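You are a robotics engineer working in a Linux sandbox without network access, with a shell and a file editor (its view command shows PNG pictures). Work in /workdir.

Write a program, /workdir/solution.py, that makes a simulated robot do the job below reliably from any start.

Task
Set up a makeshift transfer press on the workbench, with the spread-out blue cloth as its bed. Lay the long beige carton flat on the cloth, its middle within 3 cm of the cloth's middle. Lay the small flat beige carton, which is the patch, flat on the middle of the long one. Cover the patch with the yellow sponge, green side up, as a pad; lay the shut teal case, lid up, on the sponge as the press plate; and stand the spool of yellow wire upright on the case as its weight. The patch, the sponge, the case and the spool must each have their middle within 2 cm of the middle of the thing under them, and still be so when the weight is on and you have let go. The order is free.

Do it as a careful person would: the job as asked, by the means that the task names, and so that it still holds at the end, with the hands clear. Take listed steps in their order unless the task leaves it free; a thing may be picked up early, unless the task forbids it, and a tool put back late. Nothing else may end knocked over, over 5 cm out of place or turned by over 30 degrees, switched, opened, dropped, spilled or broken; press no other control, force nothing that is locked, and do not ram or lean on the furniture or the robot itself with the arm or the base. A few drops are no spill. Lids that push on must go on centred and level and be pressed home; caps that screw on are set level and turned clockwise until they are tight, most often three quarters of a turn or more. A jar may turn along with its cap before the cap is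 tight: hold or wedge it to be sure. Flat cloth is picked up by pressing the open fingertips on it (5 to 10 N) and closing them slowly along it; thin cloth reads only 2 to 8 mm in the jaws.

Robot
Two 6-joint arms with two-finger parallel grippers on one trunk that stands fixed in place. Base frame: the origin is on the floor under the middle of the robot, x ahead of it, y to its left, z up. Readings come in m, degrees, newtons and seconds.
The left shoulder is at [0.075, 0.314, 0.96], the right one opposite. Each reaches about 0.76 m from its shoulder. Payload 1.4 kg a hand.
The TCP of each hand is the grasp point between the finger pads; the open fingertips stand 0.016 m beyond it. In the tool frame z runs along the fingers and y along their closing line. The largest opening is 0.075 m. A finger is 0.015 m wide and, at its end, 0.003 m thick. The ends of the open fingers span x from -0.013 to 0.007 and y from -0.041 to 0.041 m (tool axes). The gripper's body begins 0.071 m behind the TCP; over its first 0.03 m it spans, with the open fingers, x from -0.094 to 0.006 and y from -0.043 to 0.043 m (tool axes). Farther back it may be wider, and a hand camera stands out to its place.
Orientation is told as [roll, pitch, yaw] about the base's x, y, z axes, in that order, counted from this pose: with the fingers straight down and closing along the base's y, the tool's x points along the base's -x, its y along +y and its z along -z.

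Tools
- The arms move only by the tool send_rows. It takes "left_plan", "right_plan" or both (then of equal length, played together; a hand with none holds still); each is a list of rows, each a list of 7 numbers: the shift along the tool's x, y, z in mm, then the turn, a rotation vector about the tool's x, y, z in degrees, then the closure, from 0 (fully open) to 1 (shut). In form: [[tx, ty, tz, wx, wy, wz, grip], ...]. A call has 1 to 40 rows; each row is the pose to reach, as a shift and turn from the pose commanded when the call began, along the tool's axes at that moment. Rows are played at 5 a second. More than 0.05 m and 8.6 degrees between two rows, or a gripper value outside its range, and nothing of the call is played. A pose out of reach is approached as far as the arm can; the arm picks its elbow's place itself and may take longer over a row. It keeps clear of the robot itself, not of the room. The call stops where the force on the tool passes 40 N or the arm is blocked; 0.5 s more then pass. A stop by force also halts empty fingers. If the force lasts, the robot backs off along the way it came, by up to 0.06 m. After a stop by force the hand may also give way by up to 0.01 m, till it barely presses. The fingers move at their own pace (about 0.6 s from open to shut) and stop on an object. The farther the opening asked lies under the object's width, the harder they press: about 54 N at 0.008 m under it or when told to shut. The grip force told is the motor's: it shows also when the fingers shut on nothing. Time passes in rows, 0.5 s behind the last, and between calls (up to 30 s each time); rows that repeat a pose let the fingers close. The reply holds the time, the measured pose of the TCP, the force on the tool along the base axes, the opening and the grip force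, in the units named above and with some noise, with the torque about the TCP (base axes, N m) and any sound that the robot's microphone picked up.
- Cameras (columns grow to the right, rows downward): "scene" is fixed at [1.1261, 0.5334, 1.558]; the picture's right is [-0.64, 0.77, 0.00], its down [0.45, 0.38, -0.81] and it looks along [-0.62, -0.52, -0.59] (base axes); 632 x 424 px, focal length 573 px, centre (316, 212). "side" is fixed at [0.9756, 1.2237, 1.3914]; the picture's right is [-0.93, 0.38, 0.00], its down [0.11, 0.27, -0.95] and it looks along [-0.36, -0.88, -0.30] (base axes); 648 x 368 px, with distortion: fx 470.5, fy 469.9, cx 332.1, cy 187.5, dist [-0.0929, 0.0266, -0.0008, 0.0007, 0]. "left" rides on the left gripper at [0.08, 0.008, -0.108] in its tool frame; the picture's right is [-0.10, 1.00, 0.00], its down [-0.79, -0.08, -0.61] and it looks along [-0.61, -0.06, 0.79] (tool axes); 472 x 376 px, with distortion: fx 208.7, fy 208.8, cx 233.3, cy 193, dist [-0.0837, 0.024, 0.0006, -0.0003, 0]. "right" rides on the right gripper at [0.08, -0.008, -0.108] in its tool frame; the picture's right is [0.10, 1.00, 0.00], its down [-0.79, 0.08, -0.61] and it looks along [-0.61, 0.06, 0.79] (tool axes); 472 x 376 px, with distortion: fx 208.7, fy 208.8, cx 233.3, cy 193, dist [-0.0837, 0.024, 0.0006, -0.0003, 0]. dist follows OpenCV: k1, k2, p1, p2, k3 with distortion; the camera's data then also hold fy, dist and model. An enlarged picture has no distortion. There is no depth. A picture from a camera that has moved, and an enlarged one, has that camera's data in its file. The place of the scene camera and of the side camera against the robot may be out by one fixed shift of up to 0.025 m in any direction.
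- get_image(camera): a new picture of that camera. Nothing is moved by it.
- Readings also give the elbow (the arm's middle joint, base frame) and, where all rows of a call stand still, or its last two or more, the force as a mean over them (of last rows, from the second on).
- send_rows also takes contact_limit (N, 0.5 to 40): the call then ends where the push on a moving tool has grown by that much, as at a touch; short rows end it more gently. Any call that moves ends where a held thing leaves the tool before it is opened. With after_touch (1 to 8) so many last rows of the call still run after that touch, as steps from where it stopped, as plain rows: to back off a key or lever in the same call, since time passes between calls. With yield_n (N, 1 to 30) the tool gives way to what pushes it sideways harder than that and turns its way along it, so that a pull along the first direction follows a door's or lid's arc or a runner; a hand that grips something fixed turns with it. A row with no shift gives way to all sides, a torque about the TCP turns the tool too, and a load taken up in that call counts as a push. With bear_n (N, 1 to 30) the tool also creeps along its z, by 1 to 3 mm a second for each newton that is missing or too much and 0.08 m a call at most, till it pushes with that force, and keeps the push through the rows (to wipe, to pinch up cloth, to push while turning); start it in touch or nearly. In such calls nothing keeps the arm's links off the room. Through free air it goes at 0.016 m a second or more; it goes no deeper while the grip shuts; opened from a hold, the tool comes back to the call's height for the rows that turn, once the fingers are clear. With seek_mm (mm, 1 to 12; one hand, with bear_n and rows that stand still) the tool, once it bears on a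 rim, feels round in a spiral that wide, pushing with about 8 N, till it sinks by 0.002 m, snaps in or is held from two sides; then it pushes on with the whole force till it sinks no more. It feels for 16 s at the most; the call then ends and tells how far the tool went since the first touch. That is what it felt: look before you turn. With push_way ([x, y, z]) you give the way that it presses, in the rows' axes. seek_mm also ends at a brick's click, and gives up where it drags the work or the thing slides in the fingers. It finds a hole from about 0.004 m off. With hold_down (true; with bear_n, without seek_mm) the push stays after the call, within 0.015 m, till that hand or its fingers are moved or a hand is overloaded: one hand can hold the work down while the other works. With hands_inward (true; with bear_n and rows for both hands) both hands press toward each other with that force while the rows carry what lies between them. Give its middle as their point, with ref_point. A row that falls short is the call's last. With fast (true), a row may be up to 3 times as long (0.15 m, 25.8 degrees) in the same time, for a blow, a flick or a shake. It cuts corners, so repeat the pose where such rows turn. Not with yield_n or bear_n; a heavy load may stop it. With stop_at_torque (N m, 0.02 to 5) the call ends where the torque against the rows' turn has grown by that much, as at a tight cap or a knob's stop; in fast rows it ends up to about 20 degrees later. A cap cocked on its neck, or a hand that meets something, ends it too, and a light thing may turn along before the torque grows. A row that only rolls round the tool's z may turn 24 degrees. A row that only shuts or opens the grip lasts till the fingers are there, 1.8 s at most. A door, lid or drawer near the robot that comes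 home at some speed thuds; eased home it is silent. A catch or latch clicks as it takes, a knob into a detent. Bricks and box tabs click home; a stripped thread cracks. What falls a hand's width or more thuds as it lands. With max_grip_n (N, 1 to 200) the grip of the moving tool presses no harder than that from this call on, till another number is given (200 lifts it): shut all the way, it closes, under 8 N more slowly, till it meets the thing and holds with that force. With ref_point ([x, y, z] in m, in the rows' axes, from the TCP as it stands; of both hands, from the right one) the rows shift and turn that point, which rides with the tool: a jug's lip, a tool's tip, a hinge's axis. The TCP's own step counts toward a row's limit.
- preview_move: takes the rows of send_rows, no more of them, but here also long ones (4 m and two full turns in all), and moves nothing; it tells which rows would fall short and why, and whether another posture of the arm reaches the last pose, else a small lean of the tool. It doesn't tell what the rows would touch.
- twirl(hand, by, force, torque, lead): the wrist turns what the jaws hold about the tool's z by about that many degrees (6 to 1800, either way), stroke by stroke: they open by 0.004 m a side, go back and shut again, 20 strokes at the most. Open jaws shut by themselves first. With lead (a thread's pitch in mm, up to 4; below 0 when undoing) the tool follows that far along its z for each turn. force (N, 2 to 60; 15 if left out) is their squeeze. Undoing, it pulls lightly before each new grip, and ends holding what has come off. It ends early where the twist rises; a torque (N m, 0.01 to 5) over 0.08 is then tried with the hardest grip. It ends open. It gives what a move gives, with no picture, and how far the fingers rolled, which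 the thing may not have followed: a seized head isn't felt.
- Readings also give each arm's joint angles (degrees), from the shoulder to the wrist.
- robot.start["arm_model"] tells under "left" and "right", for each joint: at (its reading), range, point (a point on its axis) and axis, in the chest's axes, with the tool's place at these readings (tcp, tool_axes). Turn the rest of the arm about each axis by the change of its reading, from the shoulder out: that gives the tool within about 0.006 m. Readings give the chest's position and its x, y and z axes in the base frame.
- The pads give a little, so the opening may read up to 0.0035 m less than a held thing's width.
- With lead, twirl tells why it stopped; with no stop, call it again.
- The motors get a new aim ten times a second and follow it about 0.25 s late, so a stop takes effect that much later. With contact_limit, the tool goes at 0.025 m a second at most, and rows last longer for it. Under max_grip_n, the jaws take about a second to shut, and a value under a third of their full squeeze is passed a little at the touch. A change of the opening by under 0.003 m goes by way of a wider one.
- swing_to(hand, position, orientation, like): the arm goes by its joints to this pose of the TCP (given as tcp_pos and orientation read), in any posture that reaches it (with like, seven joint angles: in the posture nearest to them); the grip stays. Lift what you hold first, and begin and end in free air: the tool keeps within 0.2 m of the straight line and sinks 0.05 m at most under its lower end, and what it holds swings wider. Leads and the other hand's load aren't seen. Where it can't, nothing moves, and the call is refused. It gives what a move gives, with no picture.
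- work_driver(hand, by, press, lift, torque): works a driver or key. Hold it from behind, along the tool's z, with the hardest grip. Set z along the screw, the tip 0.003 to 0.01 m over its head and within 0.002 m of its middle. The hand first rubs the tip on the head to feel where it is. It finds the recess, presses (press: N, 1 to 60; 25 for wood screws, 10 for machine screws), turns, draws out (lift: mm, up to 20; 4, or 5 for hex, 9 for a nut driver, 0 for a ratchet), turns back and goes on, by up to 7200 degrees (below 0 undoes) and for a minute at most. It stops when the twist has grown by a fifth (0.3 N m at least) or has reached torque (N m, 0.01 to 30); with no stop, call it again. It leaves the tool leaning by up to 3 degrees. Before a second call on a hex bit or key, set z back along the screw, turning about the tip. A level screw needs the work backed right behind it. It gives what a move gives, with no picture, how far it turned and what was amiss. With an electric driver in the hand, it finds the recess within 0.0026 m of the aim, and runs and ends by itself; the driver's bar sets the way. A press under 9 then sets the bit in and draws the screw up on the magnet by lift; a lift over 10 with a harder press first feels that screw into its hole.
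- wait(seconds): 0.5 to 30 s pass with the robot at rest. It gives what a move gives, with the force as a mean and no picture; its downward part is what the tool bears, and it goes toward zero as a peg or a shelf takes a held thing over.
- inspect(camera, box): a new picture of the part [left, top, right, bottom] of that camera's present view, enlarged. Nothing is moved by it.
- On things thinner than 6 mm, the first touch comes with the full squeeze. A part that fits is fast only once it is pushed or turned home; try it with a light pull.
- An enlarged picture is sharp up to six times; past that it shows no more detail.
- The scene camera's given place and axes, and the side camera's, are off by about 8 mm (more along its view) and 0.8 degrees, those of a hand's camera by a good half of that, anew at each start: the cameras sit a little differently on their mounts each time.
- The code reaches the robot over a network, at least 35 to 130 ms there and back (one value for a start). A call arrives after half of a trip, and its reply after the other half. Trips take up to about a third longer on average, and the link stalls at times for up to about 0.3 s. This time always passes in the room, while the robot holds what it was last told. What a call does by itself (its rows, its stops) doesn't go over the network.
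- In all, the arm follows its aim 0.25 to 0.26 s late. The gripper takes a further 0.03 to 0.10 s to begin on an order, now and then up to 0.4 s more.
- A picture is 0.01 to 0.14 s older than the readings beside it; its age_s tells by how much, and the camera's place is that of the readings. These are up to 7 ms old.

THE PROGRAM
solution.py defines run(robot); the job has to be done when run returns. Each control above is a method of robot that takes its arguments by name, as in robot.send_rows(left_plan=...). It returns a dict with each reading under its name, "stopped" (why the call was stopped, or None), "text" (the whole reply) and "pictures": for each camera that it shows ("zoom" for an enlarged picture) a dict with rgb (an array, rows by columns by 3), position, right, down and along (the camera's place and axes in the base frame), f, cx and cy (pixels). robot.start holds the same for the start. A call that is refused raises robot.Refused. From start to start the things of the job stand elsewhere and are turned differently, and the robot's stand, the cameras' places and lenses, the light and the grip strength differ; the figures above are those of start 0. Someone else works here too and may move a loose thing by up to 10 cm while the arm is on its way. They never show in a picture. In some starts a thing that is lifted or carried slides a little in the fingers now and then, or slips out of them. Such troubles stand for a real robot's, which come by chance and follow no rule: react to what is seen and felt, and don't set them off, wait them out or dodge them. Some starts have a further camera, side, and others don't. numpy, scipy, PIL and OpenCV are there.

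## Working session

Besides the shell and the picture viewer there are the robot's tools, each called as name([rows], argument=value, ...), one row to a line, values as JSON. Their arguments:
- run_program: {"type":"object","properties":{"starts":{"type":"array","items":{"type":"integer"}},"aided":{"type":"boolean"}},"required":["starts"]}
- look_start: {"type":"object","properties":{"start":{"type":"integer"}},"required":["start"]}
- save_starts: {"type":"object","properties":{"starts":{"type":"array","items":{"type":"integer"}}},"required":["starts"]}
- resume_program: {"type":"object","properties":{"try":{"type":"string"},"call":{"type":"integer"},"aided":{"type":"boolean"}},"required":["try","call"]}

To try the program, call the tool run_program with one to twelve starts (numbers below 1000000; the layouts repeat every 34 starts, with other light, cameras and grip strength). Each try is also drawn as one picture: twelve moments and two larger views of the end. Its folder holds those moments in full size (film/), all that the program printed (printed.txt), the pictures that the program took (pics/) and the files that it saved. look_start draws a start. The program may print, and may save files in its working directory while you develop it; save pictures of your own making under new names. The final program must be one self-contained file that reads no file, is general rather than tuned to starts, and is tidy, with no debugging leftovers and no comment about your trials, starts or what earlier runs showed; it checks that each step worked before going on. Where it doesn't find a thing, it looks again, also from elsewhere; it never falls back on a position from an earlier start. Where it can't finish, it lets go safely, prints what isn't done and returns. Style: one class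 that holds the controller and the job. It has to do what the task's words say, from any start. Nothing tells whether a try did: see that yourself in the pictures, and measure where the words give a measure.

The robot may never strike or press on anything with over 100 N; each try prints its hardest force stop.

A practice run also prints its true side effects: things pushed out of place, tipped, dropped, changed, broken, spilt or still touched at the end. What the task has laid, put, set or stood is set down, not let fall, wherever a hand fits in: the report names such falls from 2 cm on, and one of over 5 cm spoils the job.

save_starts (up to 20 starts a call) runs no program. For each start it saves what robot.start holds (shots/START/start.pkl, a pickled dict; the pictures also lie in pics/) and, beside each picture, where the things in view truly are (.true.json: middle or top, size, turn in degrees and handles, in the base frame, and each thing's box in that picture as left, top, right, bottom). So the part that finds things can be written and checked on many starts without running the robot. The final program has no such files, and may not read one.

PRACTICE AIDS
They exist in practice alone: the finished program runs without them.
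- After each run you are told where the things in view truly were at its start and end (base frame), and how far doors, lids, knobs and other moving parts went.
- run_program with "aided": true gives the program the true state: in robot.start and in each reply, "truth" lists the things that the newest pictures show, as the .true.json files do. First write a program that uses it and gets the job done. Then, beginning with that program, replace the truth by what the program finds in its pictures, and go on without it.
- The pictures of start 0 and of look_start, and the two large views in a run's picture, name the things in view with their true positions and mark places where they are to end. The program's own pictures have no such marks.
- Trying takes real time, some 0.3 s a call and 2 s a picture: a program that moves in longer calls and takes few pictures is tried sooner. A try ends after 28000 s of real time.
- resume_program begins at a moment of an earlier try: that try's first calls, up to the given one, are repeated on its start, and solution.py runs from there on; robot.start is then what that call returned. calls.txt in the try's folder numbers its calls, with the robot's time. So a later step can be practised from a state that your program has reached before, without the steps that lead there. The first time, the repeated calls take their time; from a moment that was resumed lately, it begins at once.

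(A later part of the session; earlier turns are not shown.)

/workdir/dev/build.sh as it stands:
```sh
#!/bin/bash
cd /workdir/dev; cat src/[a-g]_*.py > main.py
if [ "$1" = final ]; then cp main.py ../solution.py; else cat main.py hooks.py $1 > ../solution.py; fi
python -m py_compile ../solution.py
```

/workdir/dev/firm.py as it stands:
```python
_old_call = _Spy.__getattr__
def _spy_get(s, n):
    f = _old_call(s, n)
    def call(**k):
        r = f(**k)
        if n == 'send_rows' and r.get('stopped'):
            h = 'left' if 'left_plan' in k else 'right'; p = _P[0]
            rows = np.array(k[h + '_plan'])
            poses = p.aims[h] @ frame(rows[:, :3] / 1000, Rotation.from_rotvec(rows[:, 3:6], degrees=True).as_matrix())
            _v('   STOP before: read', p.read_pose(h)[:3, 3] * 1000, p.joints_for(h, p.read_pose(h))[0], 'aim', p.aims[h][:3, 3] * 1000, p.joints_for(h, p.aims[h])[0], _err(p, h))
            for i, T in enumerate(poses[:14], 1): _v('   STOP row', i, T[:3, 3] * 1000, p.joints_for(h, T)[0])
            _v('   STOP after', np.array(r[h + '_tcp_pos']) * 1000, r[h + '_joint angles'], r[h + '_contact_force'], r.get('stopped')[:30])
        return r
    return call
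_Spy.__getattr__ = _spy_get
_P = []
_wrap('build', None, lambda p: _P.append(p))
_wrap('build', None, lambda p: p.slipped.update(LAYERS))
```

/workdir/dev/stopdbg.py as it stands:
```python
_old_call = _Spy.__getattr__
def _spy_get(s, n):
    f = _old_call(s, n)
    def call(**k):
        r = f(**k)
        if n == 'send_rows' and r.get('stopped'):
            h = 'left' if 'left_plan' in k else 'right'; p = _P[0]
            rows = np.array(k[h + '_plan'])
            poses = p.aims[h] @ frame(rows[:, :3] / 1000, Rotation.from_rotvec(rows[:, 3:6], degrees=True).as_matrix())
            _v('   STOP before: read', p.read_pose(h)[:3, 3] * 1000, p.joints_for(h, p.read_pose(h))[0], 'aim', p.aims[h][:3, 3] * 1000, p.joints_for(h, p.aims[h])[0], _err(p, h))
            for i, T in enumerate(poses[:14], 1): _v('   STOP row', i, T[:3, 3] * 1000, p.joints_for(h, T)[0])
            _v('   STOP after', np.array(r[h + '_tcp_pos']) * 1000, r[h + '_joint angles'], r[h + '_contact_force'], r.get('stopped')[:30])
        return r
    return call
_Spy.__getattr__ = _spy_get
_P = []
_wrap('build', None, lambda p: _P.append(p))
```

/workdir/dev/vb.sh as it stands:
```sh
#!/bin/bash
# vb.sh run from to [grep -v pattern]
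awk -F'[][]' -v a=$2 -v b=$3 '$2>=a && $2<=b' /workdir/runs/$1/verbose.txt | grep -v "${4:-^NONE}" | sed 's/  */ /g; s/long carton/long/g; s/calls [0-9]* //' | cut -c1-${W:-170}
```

View /workdir/runs/062_start2025/film.png

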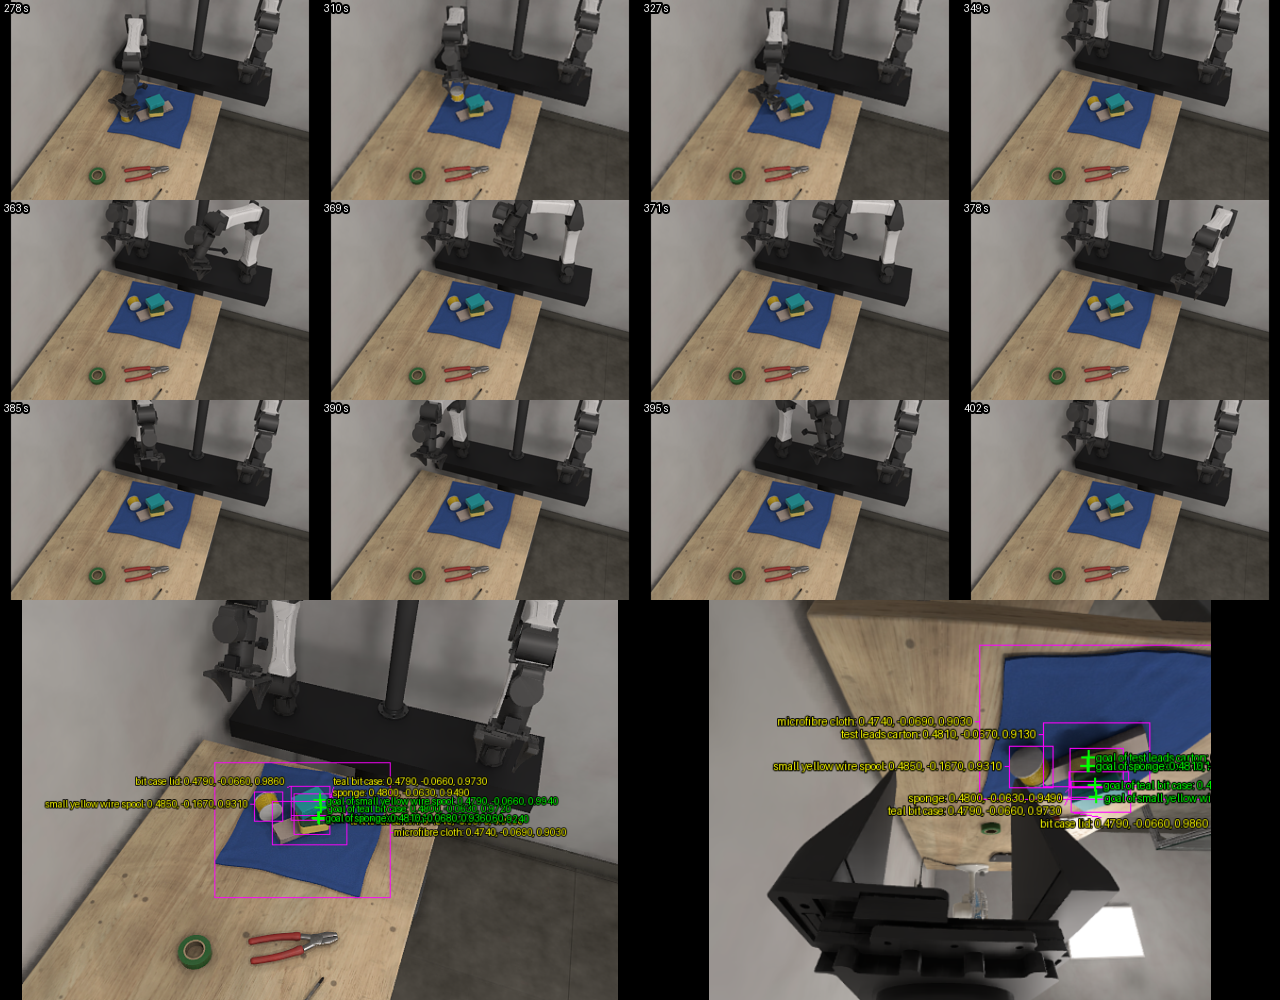

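```bash
cd /workdir/dev; ./build.sh firm.py; tail -2 ../solution.py; cat summ.py | head -30
```

```text
_wrap('build', None, lambda p: _P.append(p))
_wrap('build', None, lambda p: p.slipped.update(LAYERS))
import pickle,json,glob,numpy as np
from PIL import Image, ImageDraw
for s in range(40):
    d=pickle.load(open(f'shots/{s}/start.pkl','rb'))
    T={}
    for f in glob.glob(f'shots/{s}/pics/*.true.json'):
        for t in json.load(open(f))['things']: T[t['name']]=t
    sc=d['pictures']['scene']
    print(s, list(d['pictures']), 'L',d['left_tcp_pos'],'R',d['right_tcp_pos'],'chest',d['chest position'],'cam',sc['position'],sc['rgb'].shape,sc['f'], sc.get('dist'))
    for n in sorted(T):
        t=T[n]
        print('    ',n,t['centre'],t.get('size'),t.get('yaw'),t.get('top_z'),t.get('foot_top_z'))
for k in range(0,40,10):
  for half in range(1):
    M=Image.new('RGB',(660*3,440*4))
    for i in range(10):
        d=pickle.load(open(f'shots/{k+i}/start.pkl','rb'))
        im=Image.fromarray(d['pictures']['scene']['rgb']); ImageDraw.Draw(im).text((5,5),str(k+i),fill=(255,0,0))
        M.paste(im,((i%3)*660,(i//3)*440))
    M.save(f'dev/m{k}.png')
```

run_program(starts=[2034,2035,2036,2037,2038,2039,2040,2041], aided=true)

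```text
start 2034: the program ran to its end; ended at 304 s after 187 calls; force stops 0; side effects: none; picture: runs/063_start2034/film.png
truly, at the start (base frame, m): test leads carton middle [0.705, 0.157, 0.908], turned 90.0 degrees; microfibre cloth middle [0.524, -0.069, 0.903], its own corners [[0.704, -0.224, 0.903], [0.677, 0.099, 0.904], [0.355, 0.079, 0.903], [0.381, -0.243, 0.905]], 100% lying open; bits carton middle [0.571, 0.162, 0.906], turned -25.0 degrees; sponge middle [0.572, -0.295, 0.916]; teal bit case middle [0.497, 0.155, 0.908], turned 90.0 degrees; small yellow wire spool middle [0.788, -0.322, 0.92], turned -158.0 degrees; bit case lid middle [0.497, 0.155, 0.921], turned 90.0 degrees
truly, at the end (base frame, m): test leads carton middle [0.537, -0.064, 0.913], turned 51.0 degrees; microfibre cloth middle [0.524, -0.069, 0.903], its own corners [[0.704, -0.224, 0.903], [0.677, 0.099, 0.904], [0.355, 0.079, 0.903], [0.381, -0.243, 0.905]], 100% lying open; bits carton middle [0.538, -0.066, 0.927], turned -37.0 degrees; sponge middle [0.541, -0.064, 0.948]; teal bit case middle [0.535, -0.062, 0.972], turned 52.0 degrees; small yellow wire spool middle [0.538, -0.062, 1.01], turned -134.0 degrees; bit case lid middle [0.535, -0.062, 0.985], turned 52.0 degrees
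truly, parts that move: right steel bench drawer slides from 0 (shut) to 415 (open) mm: 0 at the start, 0 to 0 on the way, 0 at the end
The press is set up.

start 2035: the program ran to its end; ended at 349 s after 213 calls; force stops 0; side effects: none; picture: runs/063_start2035/film.png
truly, at the start (base frame, m): test leads carton middle [0.816, 0.13, 0.908], turned 90.0 degrees; microfibre cloth middle [0.574, -0.119, 0.903], its own corners [[0.754, -0.274, 0.903], [0.727, 0.049, 0.904], [0.405, 0.029, 0.903], [0.431, -0.293, 0.905]], 100% lying open; bits carton middle [0.655, 0.089, 0.906], turned -134.0 degrees; sponge middle [0.498, -0.405, 0.916]; teal bit case middle [0.476, 0.105, 0.908], turned 90.0 degrees; small yellow wire spool middle [0.618, -0.42, 0.92], turned -158.0 degrees; bit case lid middle [0.476, 0.105, 0.921], turned 90.0 degrees
truly, at the end (base frame, m): test leads carton middle [0.577, -0.12, 0.913], turned 52.0 degrees; microfibre cloth middle [0.574, -0.119, 0.903], its own corners [[0.754, -0.274, 0.903], [0.727, 0.049, 0.904], [0.405, 0.029, 0.903], [0.431, -0.293, 0.905]], 100% lying open; bits carton middle [0.575, -0.119, 0.927], turned -129.0 degrees; sponge middle [0.575, -0.114, 0.948]; teal bit case middle [0.577, -0.115, 0.972], turned 109.0 degrees; small yellow wire spool middle [0.578, -0.116, 1.01], turned -118.0 degrees; bit case lid middle [0.577, -0.115, 0.985], turned 109.0 degrees
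truly, parts that move: right steel bench drawer slides from 0 (shut) to 415 (open) mm: 0 at the start, 0 to 0 on the way, 0 at the end
The press is set up.

start 2036: the program ran to its end; ended at 312 s after 188 calls; force stops 0; side effects: none; picture: runs/063_start2036/film.png
truly, at the start (base frame, m): test leads carton middle [0.594, 0.376, 0.908], turned 135.0 degrees; microfibre cloth middle [0.526, -0.067, 0.903], its own corners [[0.762, -0.049, 0.903], [0.515, 0.16, 0.904], [0.301, -0.082, 0.903], [0.547, -0.291, 0.905]], 100% lying open; bits carton middle [0.421, 0.134, 0.906], turned 22.0 degrees; sponge middle [0.67, -0.231, 0.916]; teal bit case middle [0.366, 0.091, 0.908], turned 135.0 degrees; small yellow wire spool middle [0.832, -0.235, 0.92], turned -100.0 degrees; bit case lid middle [0.366, 0.091, 0.921], turned 135.0 degrees
truly, at the end (base frame, m): test leads carton middle [0.522, -0.066, 0.913], turned 48.0 degrees; microfibre cloth middle [0.526, -0.067, 0.903], its own corners [[0.762, -0.049, 0.903], [0.515, 0.16, 0.904], [0.301, -0.082, 0.903], [0.547, -0.291, 0.905]], 100% lying open; bits carton middle [0.527, -0.065, 0.927], turned 29.0 degrees; sponge middle [0.527, -0.062, 0.948]; teal bit case middle [0.531, -0.064, 0.972], turned 119.0 degrees; small yellow wire spool middle [0.529, -0.062, 1.01], turned -80.0 degrees; bit case lid middle [0.531, -0.064, 0.985], turned 119.0 degrees
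truly, parts that move: right steel bench drawer slides from 0 (shut) to 415 (open) mm: 0 at the start, 0 to 0 on the way, 0 at the end; parts scale tare button slides from 0 (shut) to 2 (open) mm: -0 at the start, -0 to -0 on the way, -0 at the end
The press is set up.

start 2037: the program ran to its end; ended at 251 s after 166 calls; force stops 0; side effects: none; picture: runs/063_start2037/film.png
truly, at the start (base frame, m): test leads carton middle [0.735, 0.156, 0.908], turned 90.0 degrees; microfibre cloth middle [0.474, -0.069, 0.903], its own corners [[0.654, -0.224, 0.903], [0.627, 0.099, 0.904], [0.305, 0.079, 0.903], [0.331, -0.243, 0.905]], 100% lying open; bits carton middle [0.5, 0.131, 0.906], turned -86.0 degrees; sponge middle [0.504, -0.364, 0.916]; teal bit case middle [0.416, 0.155, 0.908], turned 90.0 degrees; small yellow wire spool middle [0.725, -0.258, 0.92], turned -58.0 degrees; bit case lid middle [0.416, 0.155, 0.921], turned 90.0 degrees
truly, at the end (base frame, m): test leads carton middle [0.479, -0.07, 0.913], turned 49.0 degrees; microfibre cloth middle [0.474, -0.069, 0.903], its own corners [[0.654, -0.224, 0.903], [0.627, 0.099, 0.904], [0.305, 0.079, 0.903], [0.331, -0.243, 0.905]], 100% lying open; bits carton middle [0.477, -0.07, 0.927], turned -132.0 degrees; sponge middle [0.476, -0.069, 0.948]; teal bit case middle [0.475, -0.07, 0.972], turned 49.0 degrees; small yellow wire spool middle [0.476, -0.068, 1.01], turned -29.0 degrees; bit case lid middle [0.475, -0.07, 0.985], turned 49.0 degrees
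truly, parts that move: right steel bench drawer slides from 0 (shut) to 415 (open) mm: 0 at the start, 0 to 0 on the way, 0 at the end
The press is set up.

start 2038: the program ran to its end; ended at 248 s after 159 calls; force stops 0; side effects: none; picture: runs/063_start2038/film.png
truly, at the start (base frame, m): test leads carton middle [0.666, 0.16, 0.908], turned 90.0 degrees; microfibre cloth middle [0.474, -0.069, 0.903], its own corners [[0.654, -0.224, 0.903], [0.627, 0.099, 0.904], [0.305, 0.079, 0.903], [0.331, -0.243, 0.905]], 100% lying open; bits carton middle [0.526, 0.143, 0.906], turned -80.0 degrees; sponge middle [0.361, -0.336, 0.916]; teal bit case middle [0.389, 0.155, 0.908], turned 90.0 degrees; small yellow wire spool middle [0.694, -0.262, 0.92], turned 159.0 degrees; bit case lid middle [0.389, 0.155, 0.921], turned 90.0 degrees
truly, at the end (base frame, m): test leads carton middle [0.474, -0.071, 0.913], turned 51.0 degrees; microfibre cloth middle [0.474, -0.069, 0.903], its own corners [[0.654, -0.224, 0.903], [0.627, 0.099, 0.904], [0.305, 0.079, 0.903], [0.331, -0.243, 0.905]], 100% lying open; bits carton middle [0.474, -0.072, 0.927], turned -129.0 degrees; sponge middle [0.475, -0.068, 0.948]; teal bit case middle [0.474, -0.071, 0.972], turned 52.0 degrees; small yellow wire spool middle [0.478, -0.065, 1.01], turned -175.0 degrees; bit case lid middle [0.475, -0.071, 0.985], turned 52.0 degrees
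truly, parts that move: right steel bench drawer slides from 0 (shut) to 415 (open) mm: 0 at the start, 0 to 0 on the way, 0 at the end
The press is set up.

start 2039: the program ran to its end; ended at 290 s after 181 calls; force stops 0; side effects: none; picture: runs/063_start2039/film.png
truly, at the start (base frame, m): test leads carton middle [0.732, 0.135, 0.908], turned 90.0 degrees; microfibre cloth middle [0.474, -0.069, 0.903], its own corners [[0.654, -0.224, 0.903], [0.627, 0.099, 0.904], [0.305, 0.079, 0.903], [0.331, -0.243, 0.905]], 100% lying open; bits carton middle [0.564, 0.131, 0.906], turned 52.0 degrees; sponge middle [0.609, -0.389, 0.916]; teal bit case middle [0.486, 0.155, 0.908], turned 90.0 degrees; small yellow wire spool middle [0.75, -0.253, 0.92], turned 157.0 degrees; bit case lid middle [0.486, 0.155, 0.921], turned 90.0 degrees; right steel bench drawer middle [0.721, 0.016, 0.778], slid to 0.0 (shut 0.0, open 0.415)
truly, at the end (base frame, m): test leads carton middle [0.48, -0.069, 0.913], turned 52.0 degrees; microfibre cloth middle [0.474, -0.069, 0.903], its own corners [[0.654, -0.224, 0.903], [0.627, 0.099, 0.904], [0.305, 0.079, 0.903], [0.331, -0.243, 0.905]], 100% lying open; bits carton middle [0.481, -0.068, 0.927], turned 49.0 degrees; sponge middle [0.483, -0.066, 0.948]; teal bit case middle [0.481, -0.069, 0.972], turned 50.0 degrees; small yellow wire spool middle [0.481, -0.067, 1.01], turned -176.0 degrees; bit case lid middle [0.481, -0.069, 0.985], turned 50.0 degrees
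truly, parts that move: right steel bench drawer slides from 0 (shut) to 415 (open) mm: 0 at the start, 0 to 0 on the way, 0 at the end
The press is set up.

start 2040: the program ran to its end; ended at 402 s after 232 calls; force stops 0; side effects: none; picture: runs/063_start2040/film.png
truly, at the start (base frame, m): test leads carton middle [0.544, 0.354, 0.908], turned 135.0 degrees; microfibre cloth middle [0.526, 0.004, 0.903], its own corners [[0.762, 0.021, 0.903], [0.515, 0.231, 0.904], [0.301, -0.011, 0.903], [0.547, -0.22, 0.905]], 100% lying open; bits carton middle [0.378, 0.233, 0.906], turned 50.0 degrees; sponge middle [0.788, -0.185, 0.916]; teal bit case middle [0.327, 0.122, 0.908], turned 135.0 degrees; small yellow wire spool middle [0.672, -0.164, 0.92], turned -128.0 degrees; bit case lid middle [0.327, 0.122, 0.921], turned 135.0 degrees
truly, at the end (base frame, m): test leads carton middle [0.525, 0.019, 0.913], turned 55.0 degrees; microfibre cloth middle [0.527, 0.003, 0.903], its own corners [[0.763, 0.021, 0.903], [0.516, 0.23, 0.904], [0.302, -0.011, 0.903], [0.547, -0.221, 0.905]], 100% lying open; bits carton middle [0.525, 0.02, 0.927], turned 55.0 degrees; sponge middle [0.526, 0.024, 0.948]; teal bit case middle [0.527, 0.023, 0.972], turned 127.0 degrees; small yellow wire spool middle [0.524, 0.023, 1.01], turned -106.0 degrees; bit case lid middle [0.527, 0.023, 0.985], turned 127.0 degrees
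truly, parts that move: right steel bench drawer slides from 0 (shut) to 415 (open) mm: 0 at the start, 0 to 0 on the way, 0 at the end
Looking again: the sponge lies otherwise than thought
Looking again: the fingers did not get a good hold of the sponge
The press is set up.

start 2041: the program ran to its end; ended at 306 s after 179 calls; force stops 0; side effects: none; picture: runs/063_start2041/film.png
truly, at the start (base frame, m): test leads carton middle [0.741, 0.067, 0.908], turned 90.0 degrees; microfibre cloth middle [0.474, -0.069, 0.903], its own corners [[0.654, -0.224, 0.903], [0.627, 0.099, 0.904], [0.305, 0.079, 0.903], [0.331, -0.243, 0.905]], 100% lying open; bits carton middle [0.556, 0.14, 0.906], turned -70.0 degrees; sponge middle [0.481, -0.404, 0.916]; teal bit case middle [0.445, 0.155, 0.908], turned 90.0 degrees; small yellow wire spool middle [0.73, -0.289, 0.92], turned -61.0 degrees; bit case lid middle [0.445, 0.155, 0.921], turned 90.0 degrees; right steel bench drawer middle [0.721, 0.016, 0.778], slid to 0.0 (shut 0.0, open 0.415)
truly, at the end (base frame, m): test leads carton middle [0.467, -0.068, 0.913], turned 49.0 degrees; microfibre cloth middle [0.474, -0.069, 0.903], its own corners [[0.654, -0.224, 0.903], [0.627, 0.099, 0.904], [0.305, 0.079, 0.903], [0.331, -0.243, 0.905]], 100% lying open; bits carton middle [0.466, -0.069, 0.927], turned -130.0 degrees; sponge middle [0.46, -0.064, 0.948]; teal bit case middle [0.463, -0.065, 0.972], turned 50.0 degrees; small yellow wire spool middle [0.459, -0.065, 1.01], turned -33.0 degrees; bit case lid middle [0.463, -0.065, 0.985], turned 50.0 degrees
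truly, parts that move: right steel bench drawer slides from 0 (shut) to 415 (open) mm: 0 at the start, 0 to 0 on the way, 0 at the end
Looking again: the patch is not where it was
The press is set up.
```

```bash
cd /workdir/runs; grep -h "grip .* (1.0, 8)" 063*/verbose.txt; n=$(grep -m1 "good hold" 063_start2040/verbose.txt | awk -F'[][]' '{print $2}'); cd ../dev; W=170 ./vb.sh 063_start2040 $((n-50)) $((n+16)) | grep -v "^\[[0-9]*\]  *\(long\|patch\|spool\|case\) " | grep -v "STOP row" | head -80
```

```text
[99] grip right (1.0, 8) 0.0485 5.2
[115] grip right (1.0, 8) 0.0519 4.9
[96] grip right (1.0, 8) 0.0519 5.9
[92] grip right (1.0, 8) 0.0519 4.7
[89] grip right (1.0, 8) 0.0519 4.6
[108] grip right (1.0, 8) 0.0519 4.9
[141] grip right (1.0, 8) 0.0377 5.1
[155] grip right (1.0, 8) 0.054 4.8
[109] grip right (1.0, 8) 0.05 6.5
[92] look right True err [-39.3 2.7 -3.8] [ 0.8 1. -0.9] {'spool': 0.99}
[93] glide right [ 614. -162.4 970. ] y-170 t46.0 miss [ 0.2 -0.1 2.2] slack 26 F [1.0, -0.6, 2.2] gap 0.0746
[95] look right True err [-38.9 2.1 -3.8] [ 0.8 1. -0.9] {'spool': 0.99}
[95] grip right (0.0,) 0.0746 0.0
[97] glide right [ 628.8 -159.7 928.1] y-170 t46.0 miss [ 0.4 -0.5 -1.1] slack 28 F [-7.8, -3.8, -1.8] gap 0.0746
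[98] grip right (1.0, 50) 0.0541 53.9
[99] glide right [ 631.3 -159.6 962.9] y-170 t46.3 miss [-6. -1.4 -7.7] slack 14 F [-0.4, 1.2, -0.9] gap 0.0541
[99] == put ['right', False] clock 174.8 real 139
[100] travel right [ 486.1 -149.4 968. ] y-161 t45.7 miss [ 1.8 -0.3 -3.1] slack 130 F [4.2, 1.2, -0.8] gap 0.0541
[102] look right False err [-38.9 2.1 -3.8] [ 0.8 1. -0.9] {}
[102] held spool 0.52 [17. 0.5 25. ] [ 493.3 -147. 935.1] y49 t0.3 TRUE [ 529. -154. 957.] y-29 t1
[103] glide right [ 485.8 -150.1 949.7] y-161 t45.7 miss [-1.1 0.8 -0.3] slack 140 F [3.7, 0.7, 0.0] gap 0.0541
[105] look right False err [-38.9 2.1 -3.8] [ 0.8 1. -0.9] {}
[105] held spool 0.57 [17.2 0.5 24.4] [ 489.5 -146.9 919.9] y50 t0.1 TRUE [ 526. -153. 942.] y-29 t0
[107] glide right [ 486.3 -149.9 943.4] y-161 t45.7 miss [-1.1 -0.3 -0.6] slack 143 F [-3.2, -1.8, -0.6] gap 0.0541
[108] glide right [ 486.3 -149.9 933.4] y-161 t45.7 miss [1.3 0.3 1.6] slack 148 F [0.2, 0.3, 1.7] gap 0.0541
[109] grip right (0.0,) 0.0749 0.0
[110] glide right [ 469.4 -156.2 996. ] y-161 t46.3 miss [0.2 0.3 0.2] slack 125 F [-0.4, 1.1, -2.0] gap 0.0749
[112] look right True err [-38.4 3.9 -2.8] [ 0.8 0.8 -0.9] {'spool': 0.99}
[113] travel right [ 310. -299.5 1080. ] y-180 t28.0 miss [-0.6 -0.9 1.9] slack 33 F [-1.6, 0.8, -4.0] gap 0.0749
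[115] survey [491.2 14. ] [0.527, 0.003, 0.903] ['long', 'patch']
[115] sponge [ 749.1 -178.4 900. ] y44 t0.0 TRUE [ 788. -185. 916.] y90 tNone
[115] == move ['sponge'] clock 195.0 real 159
[115] == slide ['sponge'] clock 195.0 real 159
[116] grip right (1.0, 10) 0.0 0.0
[117] travel right [ 712.7 -182.8 1021.2] y-82 t74.0 miss [0.6 2.4 1.4] slack 40 F [-8.6, -2.1, -0.8] gap 0.0
[119] look right True err [-39.1 4.9 -4.9] [-1.1 1.7 -1.2] {'sponge': 0.97}
[119] sponge [ 749.1 -178.4 900. ] y44 t0.0 TRUE [ 788. -185. 916.] y90 tNone
[120] glide right [ 740.3 -175.8 962. ] y-83 t74.0 miss [-0.3 0.1 -0.9] slack 30 F [-8.3, -1.6, -0.1] gap 0.0
[122] look right True err [-38.9 6.2 -5.8] [-1. 1.8 -1.4] {'sponge': 0.99}
[122] sponge [ 749.1 -178.4 900. ] y43 t0.0 TRUE [ 788. -185. 916.] y90 tNone
[123] glide right [ 750. -173.4 944.2] y-83 t74.0 miss [-0.7 -0.5 1.6] slack 23 F [-8.9, -1.6, 1.3] gap 0.0
[125] glide right [ 672.4 -192.3 991.1] y-83 t75.0 miss [ -2.8 -1.1 -11.3] slack 94 F [-0.5, 0.4, -2.1] gap 0.0
[126] travel right [ 310. -299.5 1080. ] y-180 t28.0 miss [-0.4 -0.4 2.9] slack 34 F [-0.3, 0.6, -4.5] gap 0.0
[127] grip right (0.0,) 0.0751 0.1
[129] survey [491.4 14.1] [0.527, 0.003, 0.903] ['long', 'patch']
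[129] sponge [ 669.9 -196.3 900. ] y45 t0.0 TRUE [ 709. -203. 916.] y90 tNone
[129] == move ['sponge'] clock 230.4 real 193
[129] == pick ['sponge'] clock 230.4 real 193
[129] grip right (0.0, 10) 0.0751 0.1
[130] travel right [ 626.1 -229.2 1003.4] y-139 t52.0 miss [ 0.5 -1.2 3.2] slack 9 F [-9.4, 0.3, -3.2] gap 0.0751
[132] look right True err [-39.1 1.4 -2.7] [-1.1 1.1 -1.3] {'sponge': 1.0}
[132] sponge [ 669.9 -196.3 900. ] y47 t0.0 TRUE [ 709. -203. 916.] y90 tNone
[133] glide right [ 646.4 -218.7 962. ] y-137 t54.0 miss [-2.2 -1.1 -1.8] slack 12 F [6.6, -1.3, 2.3] gap 0.0751
[136] look right True err [-39.5 1.1 -3.7] [-1.2 1.1 -1.3] {'sponge': 0.99}
[136] sponge [ 669.9 -196.3 900. ] y47 t0.0 TRUE [ 709. -203. 916.] y90 tNone
[136] grip right (0.0,) 0.0751 0.0
[140] glide right [ 658.1 -208.1 923.1] y-137 t54.0 miss [ 2.5 -0.8 11.3] slack 14 F [1.5, -0.3, -0.2] gap 0.0751
[141] grip right (1.0, 8) 0.0377 5.1
[141] pick RAISED Setback('the fingers did not get a good hold of the sponge')
[141] move RAISED Setback('the fingers did not get a good hold of the sponge')
[142] grip right (0.0,) 0.0746 0.0
[143] glide right [ 640.7 -210.5 995.9] y-136 t55.0 miss [ 0.4 -0.4 -7.3] slack 8 F [-8.9, 1.1, -4.7] gap 0.0746
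[144] travel right [ 310. -299.5 1080. ] y-180 t28.0 miss [-2.8 -0.2 -3.6] slack 34 F [2.1, -0.7, 1.4] gap 0.0746
[146] survey [491.3 14. ] [0.527, 0.003, 0.903] ['long', 'patch']
[146] sponge [ 670.5 -195.6 900. ] y44 t0.0 TRUE [ 709. -203. 916.] y90 tNone
[146] == move ['sponge'] clock 260.7 real 222
[146] == pick ['sponge'] clock 260.7 real 222
[146] grip right (0.0, 10) 0.0746 0.1
[147] travel right [ 633.8 -218.8 1003.4] y-144 t52.0 miss [ 1.7 -0. 4.3] slack 9 F [-13.0, 0.0, -3.9] gap 0.0746
[149] look right True err [-39.5 1.6 -3.3] [-1.1 1.2 -1.4] {'sponge': 0.99}
[149] sponge [ 670.5 -195.6 900. ] y45 t0.0 TRUE [ 709. -203. 916.] y90 tNone
[151] glide right [ 651.3 -209. 962. ] y-143 t52.0 miss [0.4 0.4 3.8] slack 9 F [-9.4, 0.6, -1.7] gap 0.0746
[153] look right True err [-39.8 2.4 -3.8] [-1.1 1.1 -1.4] {'sponge': 1.0}
[153] sponge [ 670.5 -195.6 900. ] y45 t0.0 TRUE [ 709. -203. 916.] y90 tNone
[153] grip right (0.0,) 0.0746 0.0
[154] glide right [ 665.2 -199.7 923.1] y-143 t54.0 miss [ 0.7 -0.8 -0.7] slack 15 F [5.0, 0.3, 2.7] gap 0.0746
[155] grip right (1.0, 8) 0.054 4.8
[156] glide right [ 661.6 -200. 952. ] y-143 t53.8 miss [-1.1 -0.1 -0.3] slack 8 F [-5.7, 0.0, -2.1] gap 0.0539
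[156] == put ['right', True] clock 279.7 real 241
[157] travel right [499. -61.3 991.3] y-143 t54.1 miss [ 2.7 -0.8 1.8] slack 113 F [4.5, 1.3, 3.1] gap 0.0539
```

```bash
cd /workdir/dev; ./build.sh stopdbg.py
```

```text
(no output)
```

run_program(starts=[2042,2043,2044,2045,2046,2047,2048,2049,2050,2051,2052,2053], aided=true)

```text
start 2042: the program ran to its end; ended at 291 s after 175 calls; force stops 0; side effects: none; picture: runs/064_start2042/film.png
truly, at the start (base frame, m): test leads carton middle [0.685, 0.03, 0.908], turned 90.0 degrees; microfibre cloth middle [0.474, -0.169, 0.903], its own corners [[0.654, -0.324, 0.903], [0.627, -0.001, 0.904], [0.305, -0.021, 0.903], [0.331, -0.343, 0.905]], 100% lying open; bits carton middle [0.559, 0.043, 0.906], turned 20.0 degrees; sponge middle [0.405, -0.496, 0.916]; teal bit case middle [0.463, 0.055, 0.908], turned 90.0 degrees; small yellow wire spool middle [0.717, -0.323, 0.92], turned 107.0 degrees; bit case lid middle [0.463, 0.055, 0.921], turned 90.0 degrees
truly, at the end (base frame, m): test leads carton middle [0.476, -0.172, 0.913], turned 42.0 degrees; microfibre cloth middle [0.474, -0.169, 0.903], its own corners [[0.654, -0.324, 0.903], [0.627, -0.001, 0.904], [0.305, -0.021, 0.903], [0.331, -0.343, 0.905]], 100% lying open; bits carton middle [0.482, -0.173, 0.927], turned 15.0 degrees; sponge middle [0.485, -0.17, 0.948]; teal bit case middle [0.485, -0.172, 0.972], turned 105.0 degrees; small yellow wire spool middle [0.482, -0.17, 1.01], turned 126.0 degrees; bit case lid middle [0.485, -0.172, 0.985], turned 105.0 degrees
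truly, parts that move: right steel bench drawer slides from 0 (shut) to 415 (open) mm: 0 at the start, 0 to 0 on the way, 0 at the end
The press is set up.

start 2043: the program ran to its end; ended at 304 s after 199 calls; force stops 0; side effects: none; picture: runs/064_start2043/film.png
truly, at the start (base frame, m): test leads carton middle [0.698, 0.131, 0.908], turned 90.0 degrees; microfibre cloth middle [0.474, -0.069, 0.903], its own corners [[0.654, -0.224, 0.903], [0.627, 0.099, 0.904], [0.305, 0.079, 0.903], [0.331, -0.243, 0.905]], 100% lying open; bits carton middle [0.546, 0.199, 0.906], turned 96.0 degrees; sponge middle [0.418, -0.368, 0.916]; teal bit case middle [0.423, 0.155, 0.908], turned 90.0 degrees; small yellow wire spool middle [0.701, -0.38, 0.92], turned -52.0 degrees; bit case lid middle [0.423, 0.155, 0.921], turned 90.0 degrees; right steel bench drawer middle [0.721, 0.016, 0.778], slid to 0.0 (shut 0.0, open 0.415)
truly, at the end (base frame, m): test leads carton middle [0.474, -0.067, 0.913], turned 50.0 degrees; microfibre cloth middle [0.475, -0.069, 0.903], its own corners [[0.654, -0.224, 0.903], [0.627, 0.099, 0.904], [0.305, 0.079, 0.903], [0.332, -0.242, 0.905]], 100% lying open; bits carton middle [0.476, -0.069, 0.927], turned 50.0 degrees; sponge middle [0.477, -0.066, 0.948]; teal bit case middle [0.479, -0.068, 0.972], turned 50.0 degrees; small yellow wire spool middle [0.477, -0.066, 1.01], turned -6.0 degrees; bit case lid middle [0.479, -0.068, 0.985], turned 50.0 degrees
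truly, parts that move: right steel bench drawer slides from 0 (shut) to 415 (open) mm: 0 at the start, 0 to 0 on the way, 0 at the end
Looking again: the patch is not where it was
The press is set up.

start 2044: the program ran to its end; ended at 319 s after 187 calls; force stops 0; side effects: none; picture: runs/064_start2044/film.png
truly, at the start (base frame, m): test leads carton middle [0.609, 0.317, 0.908], turned 135.0 degrees; microfibre cloth middle [0.526, -0.067, 0.903], its own corners [[0.762, -0.049, 0.903], [0.515, 0.16, 0.904], [0.301, -0.082, 0.903], [0.547, -0.291, 0.905]], 100% lying open; bits carton middle [0.443, 0.201, 0.906], turned -168.0 degrees; sponge middle [0.676, -0.315, 0.916]; teal bit case middle [0.349, 0.073, 0.908], turned 135.0 degrees; small yellow wire spool middle [0.806, -0.133, 0.92], turned 143.0 degrees; bit case lid middle [0.349, 0.073, 0.921], turned 135.0 degrees; right steel bench drawer middle [0.64, 0.167, 0.778], slid to 0.0 (shut 0.0, open 0.415); pliers middle [0.771, 0.295, 0.908], turned 165.0 degrees
truly, at the end (base frame, m): test leads carton middle [0.528, -0.072, 0.913], turned 49.0 degrees; microfibre cloth middle [0.526, -0.067, 0.903], its own corners [[0.762, -0.049, 0.903], [0.515, 0.16, 0.904], [0.301, -0.082, 0.903], [0.547, -0.291, 0.905]], 100% lying open; bits carton middle [0.528, -0.073, 0.927], turned 139.0 degrees; sponge middle [0.527, -0.071, 0.948]; teal bit case middle [0.527, -0.075, 0.972], turned 118.0 degrees; small yellow wire spool middle [0.524, -0.072, 1.01], turned 152.0 degrees; bit case lid middle [0.527, -0.075, 0.985], turned 118.0 degrees
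truly, parts that move: right steel bench drawer slides from 0 (shut) to 415 (open) mm: 0 at the start, 0 to 0 on the way, 0 at the end; parts scale tare button slides from 0 (shut) to 2 (open) mm: -0 at the start, -0 to -0 on the way, -0 at the end
The press is set up.

start 2045: the program ran to its end; ended at 300 s after 179 calls; force stops 0; side effects: none; picture: runs/064_start2045/film.png
truly, at the start (base frame, m): test leads carton middle [0.83, 0.187, 0.908], turned 90.0 degrees; microfibre cloth middle [0.574, -0.069, 0.903], its own corners [[0.754, -0.224, 0.903], [0.727, 0.099, 0.904], [0.405, 0.079, 0.903], [0.431, -0.243, 0.905]], 100% lying open; bits carton middle [0.646, 0.122, 0.906], turned -90.0 degrees; sponge middle [0.559, -0.344, 0.916]; teal bit case middle [0.572, 0.155, 0.908], turned 90.0 degrees; small yellow wire spool middle [0.75, -0.33, 0.92], turned 97.0 degrees; bit case lid middle [0.572, 0.155, 0.921], turned 90.0 degrees
truly, at the end (base frame, m): test leads carton middle [0.579, -0.073, 0.913], turned 58.0 degrees; microfibre cloth middle [0.574, -0.069, 0.903], its own corners [[0.754, -0.224, 0.903], [0.727, 0.099, 0.904], [0.405, 0.079, 0.903], [0.431, -0.243, 0.905]], 100% lying open; bits carton middle [0.58, -0.075, 0.927], turned -125.0 degrees; sponge middle [0.584, -0.068, 0.948]; teal bit case middle [0.58, -0.074, 0.972], turned 56.0 degrees; small yellow wire spool middle [0.582, -0.072, 1.01], turned 113.0 degrees; bit case lid middle [0.58, -0.074, 0.985], turned 56.0 degrees
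truly, parts that move: right steel bench drawer slides from 0 (shut) to 415 (open) mm: 0 at the start, 0 to 0 on the way, 0 at the end
The press is set up.

start 2046: the program ran to its end; ended at 274 s after 168 calls; force stops 0; side effects: none; picture: runs/064_start2046/film.png
truly, at the start (base frame, m): test leads carton middle [0.708, 0.165, 0.908], turned 90.0 degrees; microfibre cloth middle [0.474, -0.069, 0.903], its own corners [[0.654, -0.224, 0.903], [0.627, 0.099, 0.904], [0.305, 0.079, 0.903], [0.331, -0.243, 0.905]], 100% lying open; bits carton middle [0.692, 0.084, 0.906], turned 98.0 degrees; sponge middle [0.568, -0.377, 0.916]; teal bit case middle [0.49, 0.155, 0.908], turned 90.0 degrees; small yellow wire spool middle [0.706, -0.321, 0.92], turned -97.0 degrees; bit case lid middle [0.49, 0.155, 0.921], turned 90.0 degrees
truly, at the end (base frame, m): test leads carton middle [0.481, -0.068, 0.913], turned 48.0 degrees; microfibre cloth middle [0.475, -0.069, 0.903], its own corners [[0.654, -0.224, 0.903], [0.627, 0.099, 0.904], [0.306, 0.079, 0.903], [0.331, -0.243, 0.905]], 100% lying open; bits carton middle [0.483, -0.072, 0.927], turned 49.0 degrees; sponge middle [0.485, -0.068, 0.948]; teal bit case middle [0.483, -0.071, 0.972], turned 49.0 degrees; small yellow wire spool middle [0.486, -0.069, 1.01], turned -64.0 degrees; bit case lid middle [0.483, -0.071, 0.985], turned 49.0 degrees
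truly, parts that move: right steel bench drawer slides from 0 (shut) to 415 (open) mm: 0 at the start, 0 to 0 on the way, 0 at the end
The press is set up.

start 2047: the program ran to its end; ended at 281 s after 175 calls; force stops 0; side effects: none; picture: runs/064_start2047/film.png
truly, at the start (base frame, m): test leads carton middle [0.667, 0.19, 0.908], turned 90.0 degrees; microfibre cloth middle [0.524, -0.069, 0.903], its own corners [[0.704, -0.224, 0.903], [0.677, 0.099, 0.904], [0.355, 0.079, 0.903], [0.381, -0.243, 0.905]], 100% lying open; bits carton middle [0.5, 0.195, 0.906], turned 152.0 degrees; sponge middle [0.576, -0.392, 0.916]; teal bit case middle [0.427, 0.155, 0.908], turned 90.0 degrees; small yellow wire spool middle [0.649, -0.3, 0.92], turned -113.0 degrees; bit case lid middle [0.427, 0.155, 0.921], turned 90.0 degrees
truly, at the end (base frame, m): test leads carton middle [0.526, -0.067, 0.913], turned 54.0 degrees; microfibre cloth middle [0.524, -0.069, 0.903], its own corners [[0.704, -0.224, 0.903], [0.677, 0.099, 0.904], [0.355, 0.079, 0.903], [0.381, -0.243, 0.905]], 100% lying open; bits carton middle [0.523, -0.068, 0.927], turned 136.0 degrees; sponge middle [0.525, -0.065, 0.948]; teal bit case middle [0.524, -0.069, 0.972], turned 53.0 degrees; small yellow wire spool middle [0.527, -0.066, 1.01], turned -88.0 degrees; bit case lid middle [0.524, -0.069, 0.985], turned 53.0 degrees
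truly, parts that move: right steel bench drawer slides from 0 (shut) to 415 (open) mm: 0 at the start, 0 to 0 on the way, 0 at the end
The press is set up.

start 2048: the program ran to its end; ended at 287 s after 178 calls; force stops 0; side effects: none; picture: runs/064_start2048/film.png
truly, at the start (base frame, m): test leads carton middle [0.671, 0.162, 0.908], turned 90.0 degrees; microfibre cloth middle [0.474, -0.069, 0.903], its own corners [[0.654, -0.224, 0.903], [0.627, 0.099, 0.904], [0.305, 0.079, 0.903], [0.331, -0.243, 0.905]], 100% lying open; bits carton middle [0.511, 0.136, 0.906], turned -115.0 degrees; sponge middle [0.445, -0.386, 0.916]; teal bit case middle [0.419, 0.155, 0.908], turned 90.0 degrees; small yellow wire spool middle [0.575, -0.285, 0.92], turned -149.0 degrees; bit case lid middle [0.419, 0.155, 0.921], turned 90.0 degrees
truly, at the end (base frame, m): test leads carton middle [0.471, -0.073, 0.913], turned 47.0 degrees; microfibre cloth middle [0.474, -0.069, 0.903], its own corners [[0.654, -0.224, 0.903], [0.627, 0.099, 0.904], [0.305, 0.079, 0.903], [0.331, -0.243, 0.905]], 100% lying open; bits carton middle [0.471, -0.07, 0.927], turned -133.0 degrees; sponge middle [0.475, -0.069, 0.948]; teal bit case middle [0.471, -0.073, 0.972], turned 48.0 degrees; small yellow wire spool middle [0.472, -0.07, 1.01], turned -127.0 degrees; bit case lid middle [0.471, -0.072, 0.985], turned 48.0 degrees
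truly, parts that move: right steel bench drawer slides from 0 (shut) to 415 (open) mm: 0 at the start, 0 to 0 on the way, 0 at the end
The press is set up.

start 2049: the program ran to its end; ended at 288 s after 174 calls; force stops 0; side effects: none; picture: runs/064_start2049/film.png
truly, at the start (base frame, m): test leads carton middle [0.758, -0.146, 0.908], turned 90.0 degrees; microfibre cloth middle [0.474, -0.369, 0.903], its own corners [[0.654, -0.524, 0.903], [0.627, -0.201, 0.904], [0.305, -0.221, 0.903], [0.331, -0.543, 0.905]], 100% lying open; bits carton middle [0.543, -0.17, 0.906], turned -28.0 degrees; sponge middle [0.503, -0.675, 0.916]; teal bit case middle [0.447, -0.145, 0.908], turned 90.0 degrees; small yellow wire spool middle [0.662, -0.707, 0.92], turned 59.0 degrees; bit case lid middle [0.447, -0.145, 0.921], turned 90.0 degrees
truly, at the end (base frame, m): test leads carton middle [0.479, -0.367, 0.913], turned 82.0 degrees; microfibre cloth middle [0.474, -0.369, 0.903], its own corners [[0.654, -0.524, 0.903], [0.627, -0.201, 0.904], [0.305, -0.221, 0.903], [0.331, -0.543, 0.905]], 100% lying open; bits carton middle [0.481, -0.366, 0.927], turned -100.0 degrees; sponge middle [0.483, -0.364, 0.948]; teal bit case middle [0.484, -0.364, 0.972], turned 80.0 degrees; small yellow wire spool middle [0.481, -0.364, 1.01], turned 86.0 degrees; bit case lid middle [0.484, -0.364, 0.985], turned 80.0 degrees
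truly, parts that move: right steel bench drawer slides from 0 (shut) to 415 (open) mm: 0 at the start, 0 to 0 on the way, 0 at the end
The press is set up.

start 2050: the program ran to its end; ended at 422 s after 244 calls; force stops 0; side effects: none; picture: runs/064_start2050/film.png
truly, at the start (base frame, m): test leads carton middle [0.825, 0.184, 0.908], turned 90.0 degrees; microfibre cloth middle [0.574, -0.069, 0.903], its own corners [[0.754, -0.224, 0.903], [0.727, 0.099, 0.904], [0.405, 0.079, 0.903], [0.431, -0.243, 0.905]], 100% lying open; bits carton middle [0.683, 0.195, 0.906], turned 78.0 degrees; sponge middle [0.515, -0.321, 0.916]; teal bit case middle [0.576, 0.155, 0.908], turned 90.0 degrees; small yellow wire spool middle [0.82, -0.225, 0.92], turned -174.0 degrees; bit case lid middle [0.576, 0.155, 0.921], turned 90.0 degrees
truly, at the end (base frame, m): test leads carton middle [0.582, -0.063, 0.913], turned 54.0 degrees; microfibre cloth middle [0.574, -0.069, 0.903], its own corners [[0.753, -0.223, 0.903], [0.727, 0.099, 0.904], [0.405, 0.079, 0.903], [0.431, -0.243, 0.905]], 100% lying open; bits carton middle [0.586, -0.062, 0.927], turned 24.0 degrees; sponge middle [0.59, -0.06, 0.948]; teal bit case middle [0.591, -0.061, 0.972], turned 55.0 degrees; small yellow wire spool middle [0.592, -0.056, 1.01], turned -144.0 degrees; bit case lid middle [0.591, -0.061, 0.985], turned 55.0 degrees
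truly, parts that move: right steel bench drawer slides from 0 (shut) to 415 (open) mm: 0 at the start, 0 to 0 on the way, 0 at the end
Looking again: the case slipped out of the fingers
The press is set up.

start 2051: the program ran to its end; ended at 259 s after 166 calls; force stops 0; side effects: none; picture: runs/064_start2051/film.png
truly, at the start (base frame, m): test leads carton middle [0.668, 0.135, 0.908], turned 90.0 degrees; microfibre cloth middle [0.474, -0.069, 0.903], its own corners [[0.654, -0.224, 0.903], [0.627, 0.099, 0.904], [0.305, 0.079, 0.903], [0.331, -0.243, 0.905]], 100% lying open; bits carton middle [0.536, 0.132, 0.906], turned 45.0 degrees; sponge middle [0.414, -0.314, 0.916]; teal bit case middle [0.453, 0.155, 0.908], turned 90.0 degrees; small yellow wire spool middle [0.75, -0.354, 0.92], turned -23.0 degrees; bit case lid middle [0.453, 0.155, 0.921], turned 90.0 degrees
truly, at the end (base frame, m): test leads carton middle [0.48, -0.071, 0.913], turned 48.0 degrees; microfibre cloth middle [0.475, -0.069, 0.903], its own corners [[0.654, -0.224, 0.903], [0.627, 0.099, 0.904], [0.305, 0.079, 0.903], [0.331, -0.243, 0.905]], 100% lying open; bits carton middle [0.485, -0.074, 0.927], turned 48.0 degrees; sponge middle [0.485, -0.072, 0.948]; teal bit case middle [0.484, -0.075, 0.972], turned 49.0 degrees; small yellow wire spool middle [0.484, -0.073, 1.01], turned 11.0 degrees; bit case lid middle [0.484, -0.075, 0.985], turned 49.0 degrees
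truly, parts that move: right steel bench drawer slides from 0 (shut) to 415 (open) mm: 0 at the start, 0 to 0 on the way, 0 at the end
The press is set up.

start 2052: the program ran to its end; ended at 264 s after 166 calls; force stops 0; side effects: none; picture: runs/064_start2052/film.png
truly, at the start (base frame, m): test leads carton middle [0.671, 0.139, 0.908], turned 90.0 degrees; microfibre cloth middle [0.474, -0.069, 0.903], its own corners [[0.654, -0.224, 0.903], [0.627, 0.099, 0.904], [0.305, 0.079, 0.903], [0.331, -0.243, 0.905]], 100% lying open; bits carton middle [0.532, 0.129, 0.906], turned 163.0 degrees; sponge middle [0.381, -0.353, 0.916]; teal bit case middle [0.438, 0.155, 0.908], turned 90.0 degrees; small yellow wire spool middle [0.69, -0.316, 0.92], turned -95.0 degrees; bit case lid middle [0.438, 0.155, 0.921], turned 90.0 degrees; right steel bench drawer middle [0.721, 0.016, 0.778], slid to 0.0 (shut 0.0, open 0.415)
truly, at the end (base frame, m): test leads carton middle [0.474, -0.072, 0.913], turned 47.0 degrees; microfibre cloth middle [0.475, -0.069, 0.903], its own corners [[0.654, -0.224, 0.903], [0.628, 0.099, 0.904], [0.307, 0.08, 0.903], [0.331, -0.243, 0.905]], 100% lying open; bits carton middle [0.472, -0.074, 0.927], turned 137.0 degrees; sponge middle [0.473, -0.072, 0.948]; teal bit case middle [0.468, -0.074, 0.972], turned 47.0 degrees; small yellow wire spool middle [0.47, -0.071, 1.01], turned -66.0 degrees; bit case lid middle [0.468, -0.074, 0.985], turned 47.0 degrees
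truly, parts that move: right steel bench drawer slides from 0 (shut) to 415 (open) mm: 0 at the start, 0 to 0 on the way, 0 at the end
The press is set up.

start 2053: the program ran to its end; ended at 307 s after 192 calls; force stops 0; side effects: none; picture: runs/064_start2053/film.png
truly, at the start (base frame, m): test leads carton middle [0.694, 0.196, 0.908], turned 90.0 degrees; microfibre cloth middle [0.574, -0.069, 0.903], its own corners [[0.754, -0.224, 0.903], [0.727, 0.099, 0.904], [0.405, 0.079, 0.903], [0.431, -0.243, 0.905]], 100% lying open; bits carton middle [0.572, 0.138, 0.906], turned 141.0 degrees; sponge middle [0.51, -0.316, 0.916]; teal bit case middle [0.484, 0.155, 0.908], turned 90.0 degrees; small yellow wire spool middle [0.708, -0.325, 0.92], turned -30.0 degrees; bit case lid middle [0.484, 0.155, 0.921], turned 90.0 degrees
truly, at the end (base frame, m): test leads carton middle [0.576, -0.075, 0.913], turned 57.0 degrees; microfibre cloth middle [0.575, -0.069, 0.903], its own corners [[0.754, -0.224, 0.903], [0.727, 0.099, 0.904], [0.405, 0.079, 0.903], [0.431, -0.243, 0.905]], 100% lying open; bits carton middle [0.581, -0.079, 0.927], turned 146.0 degrees; sponge middle [0.584, -0.076, 0.948]; teal bit case middle [0.586, -0.079, 0.972], turned 108.0 degrees; small yellow wire spool middle [0.589, -0.075, 1.01], turned -21.0 degrees; bit case lid middle [0.586, -0.079, 0.985], turned 108.0 degrees
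truly, parts that move: right steel bench drawer slides from 0 (shut) to 415 (open) mm: 0 at the start, 0 to 0 on the way, 0 at the end
Looking again: the patch slipped out of the fingers
Looking again: the case slipped out of the fingers
The press is set up.
```

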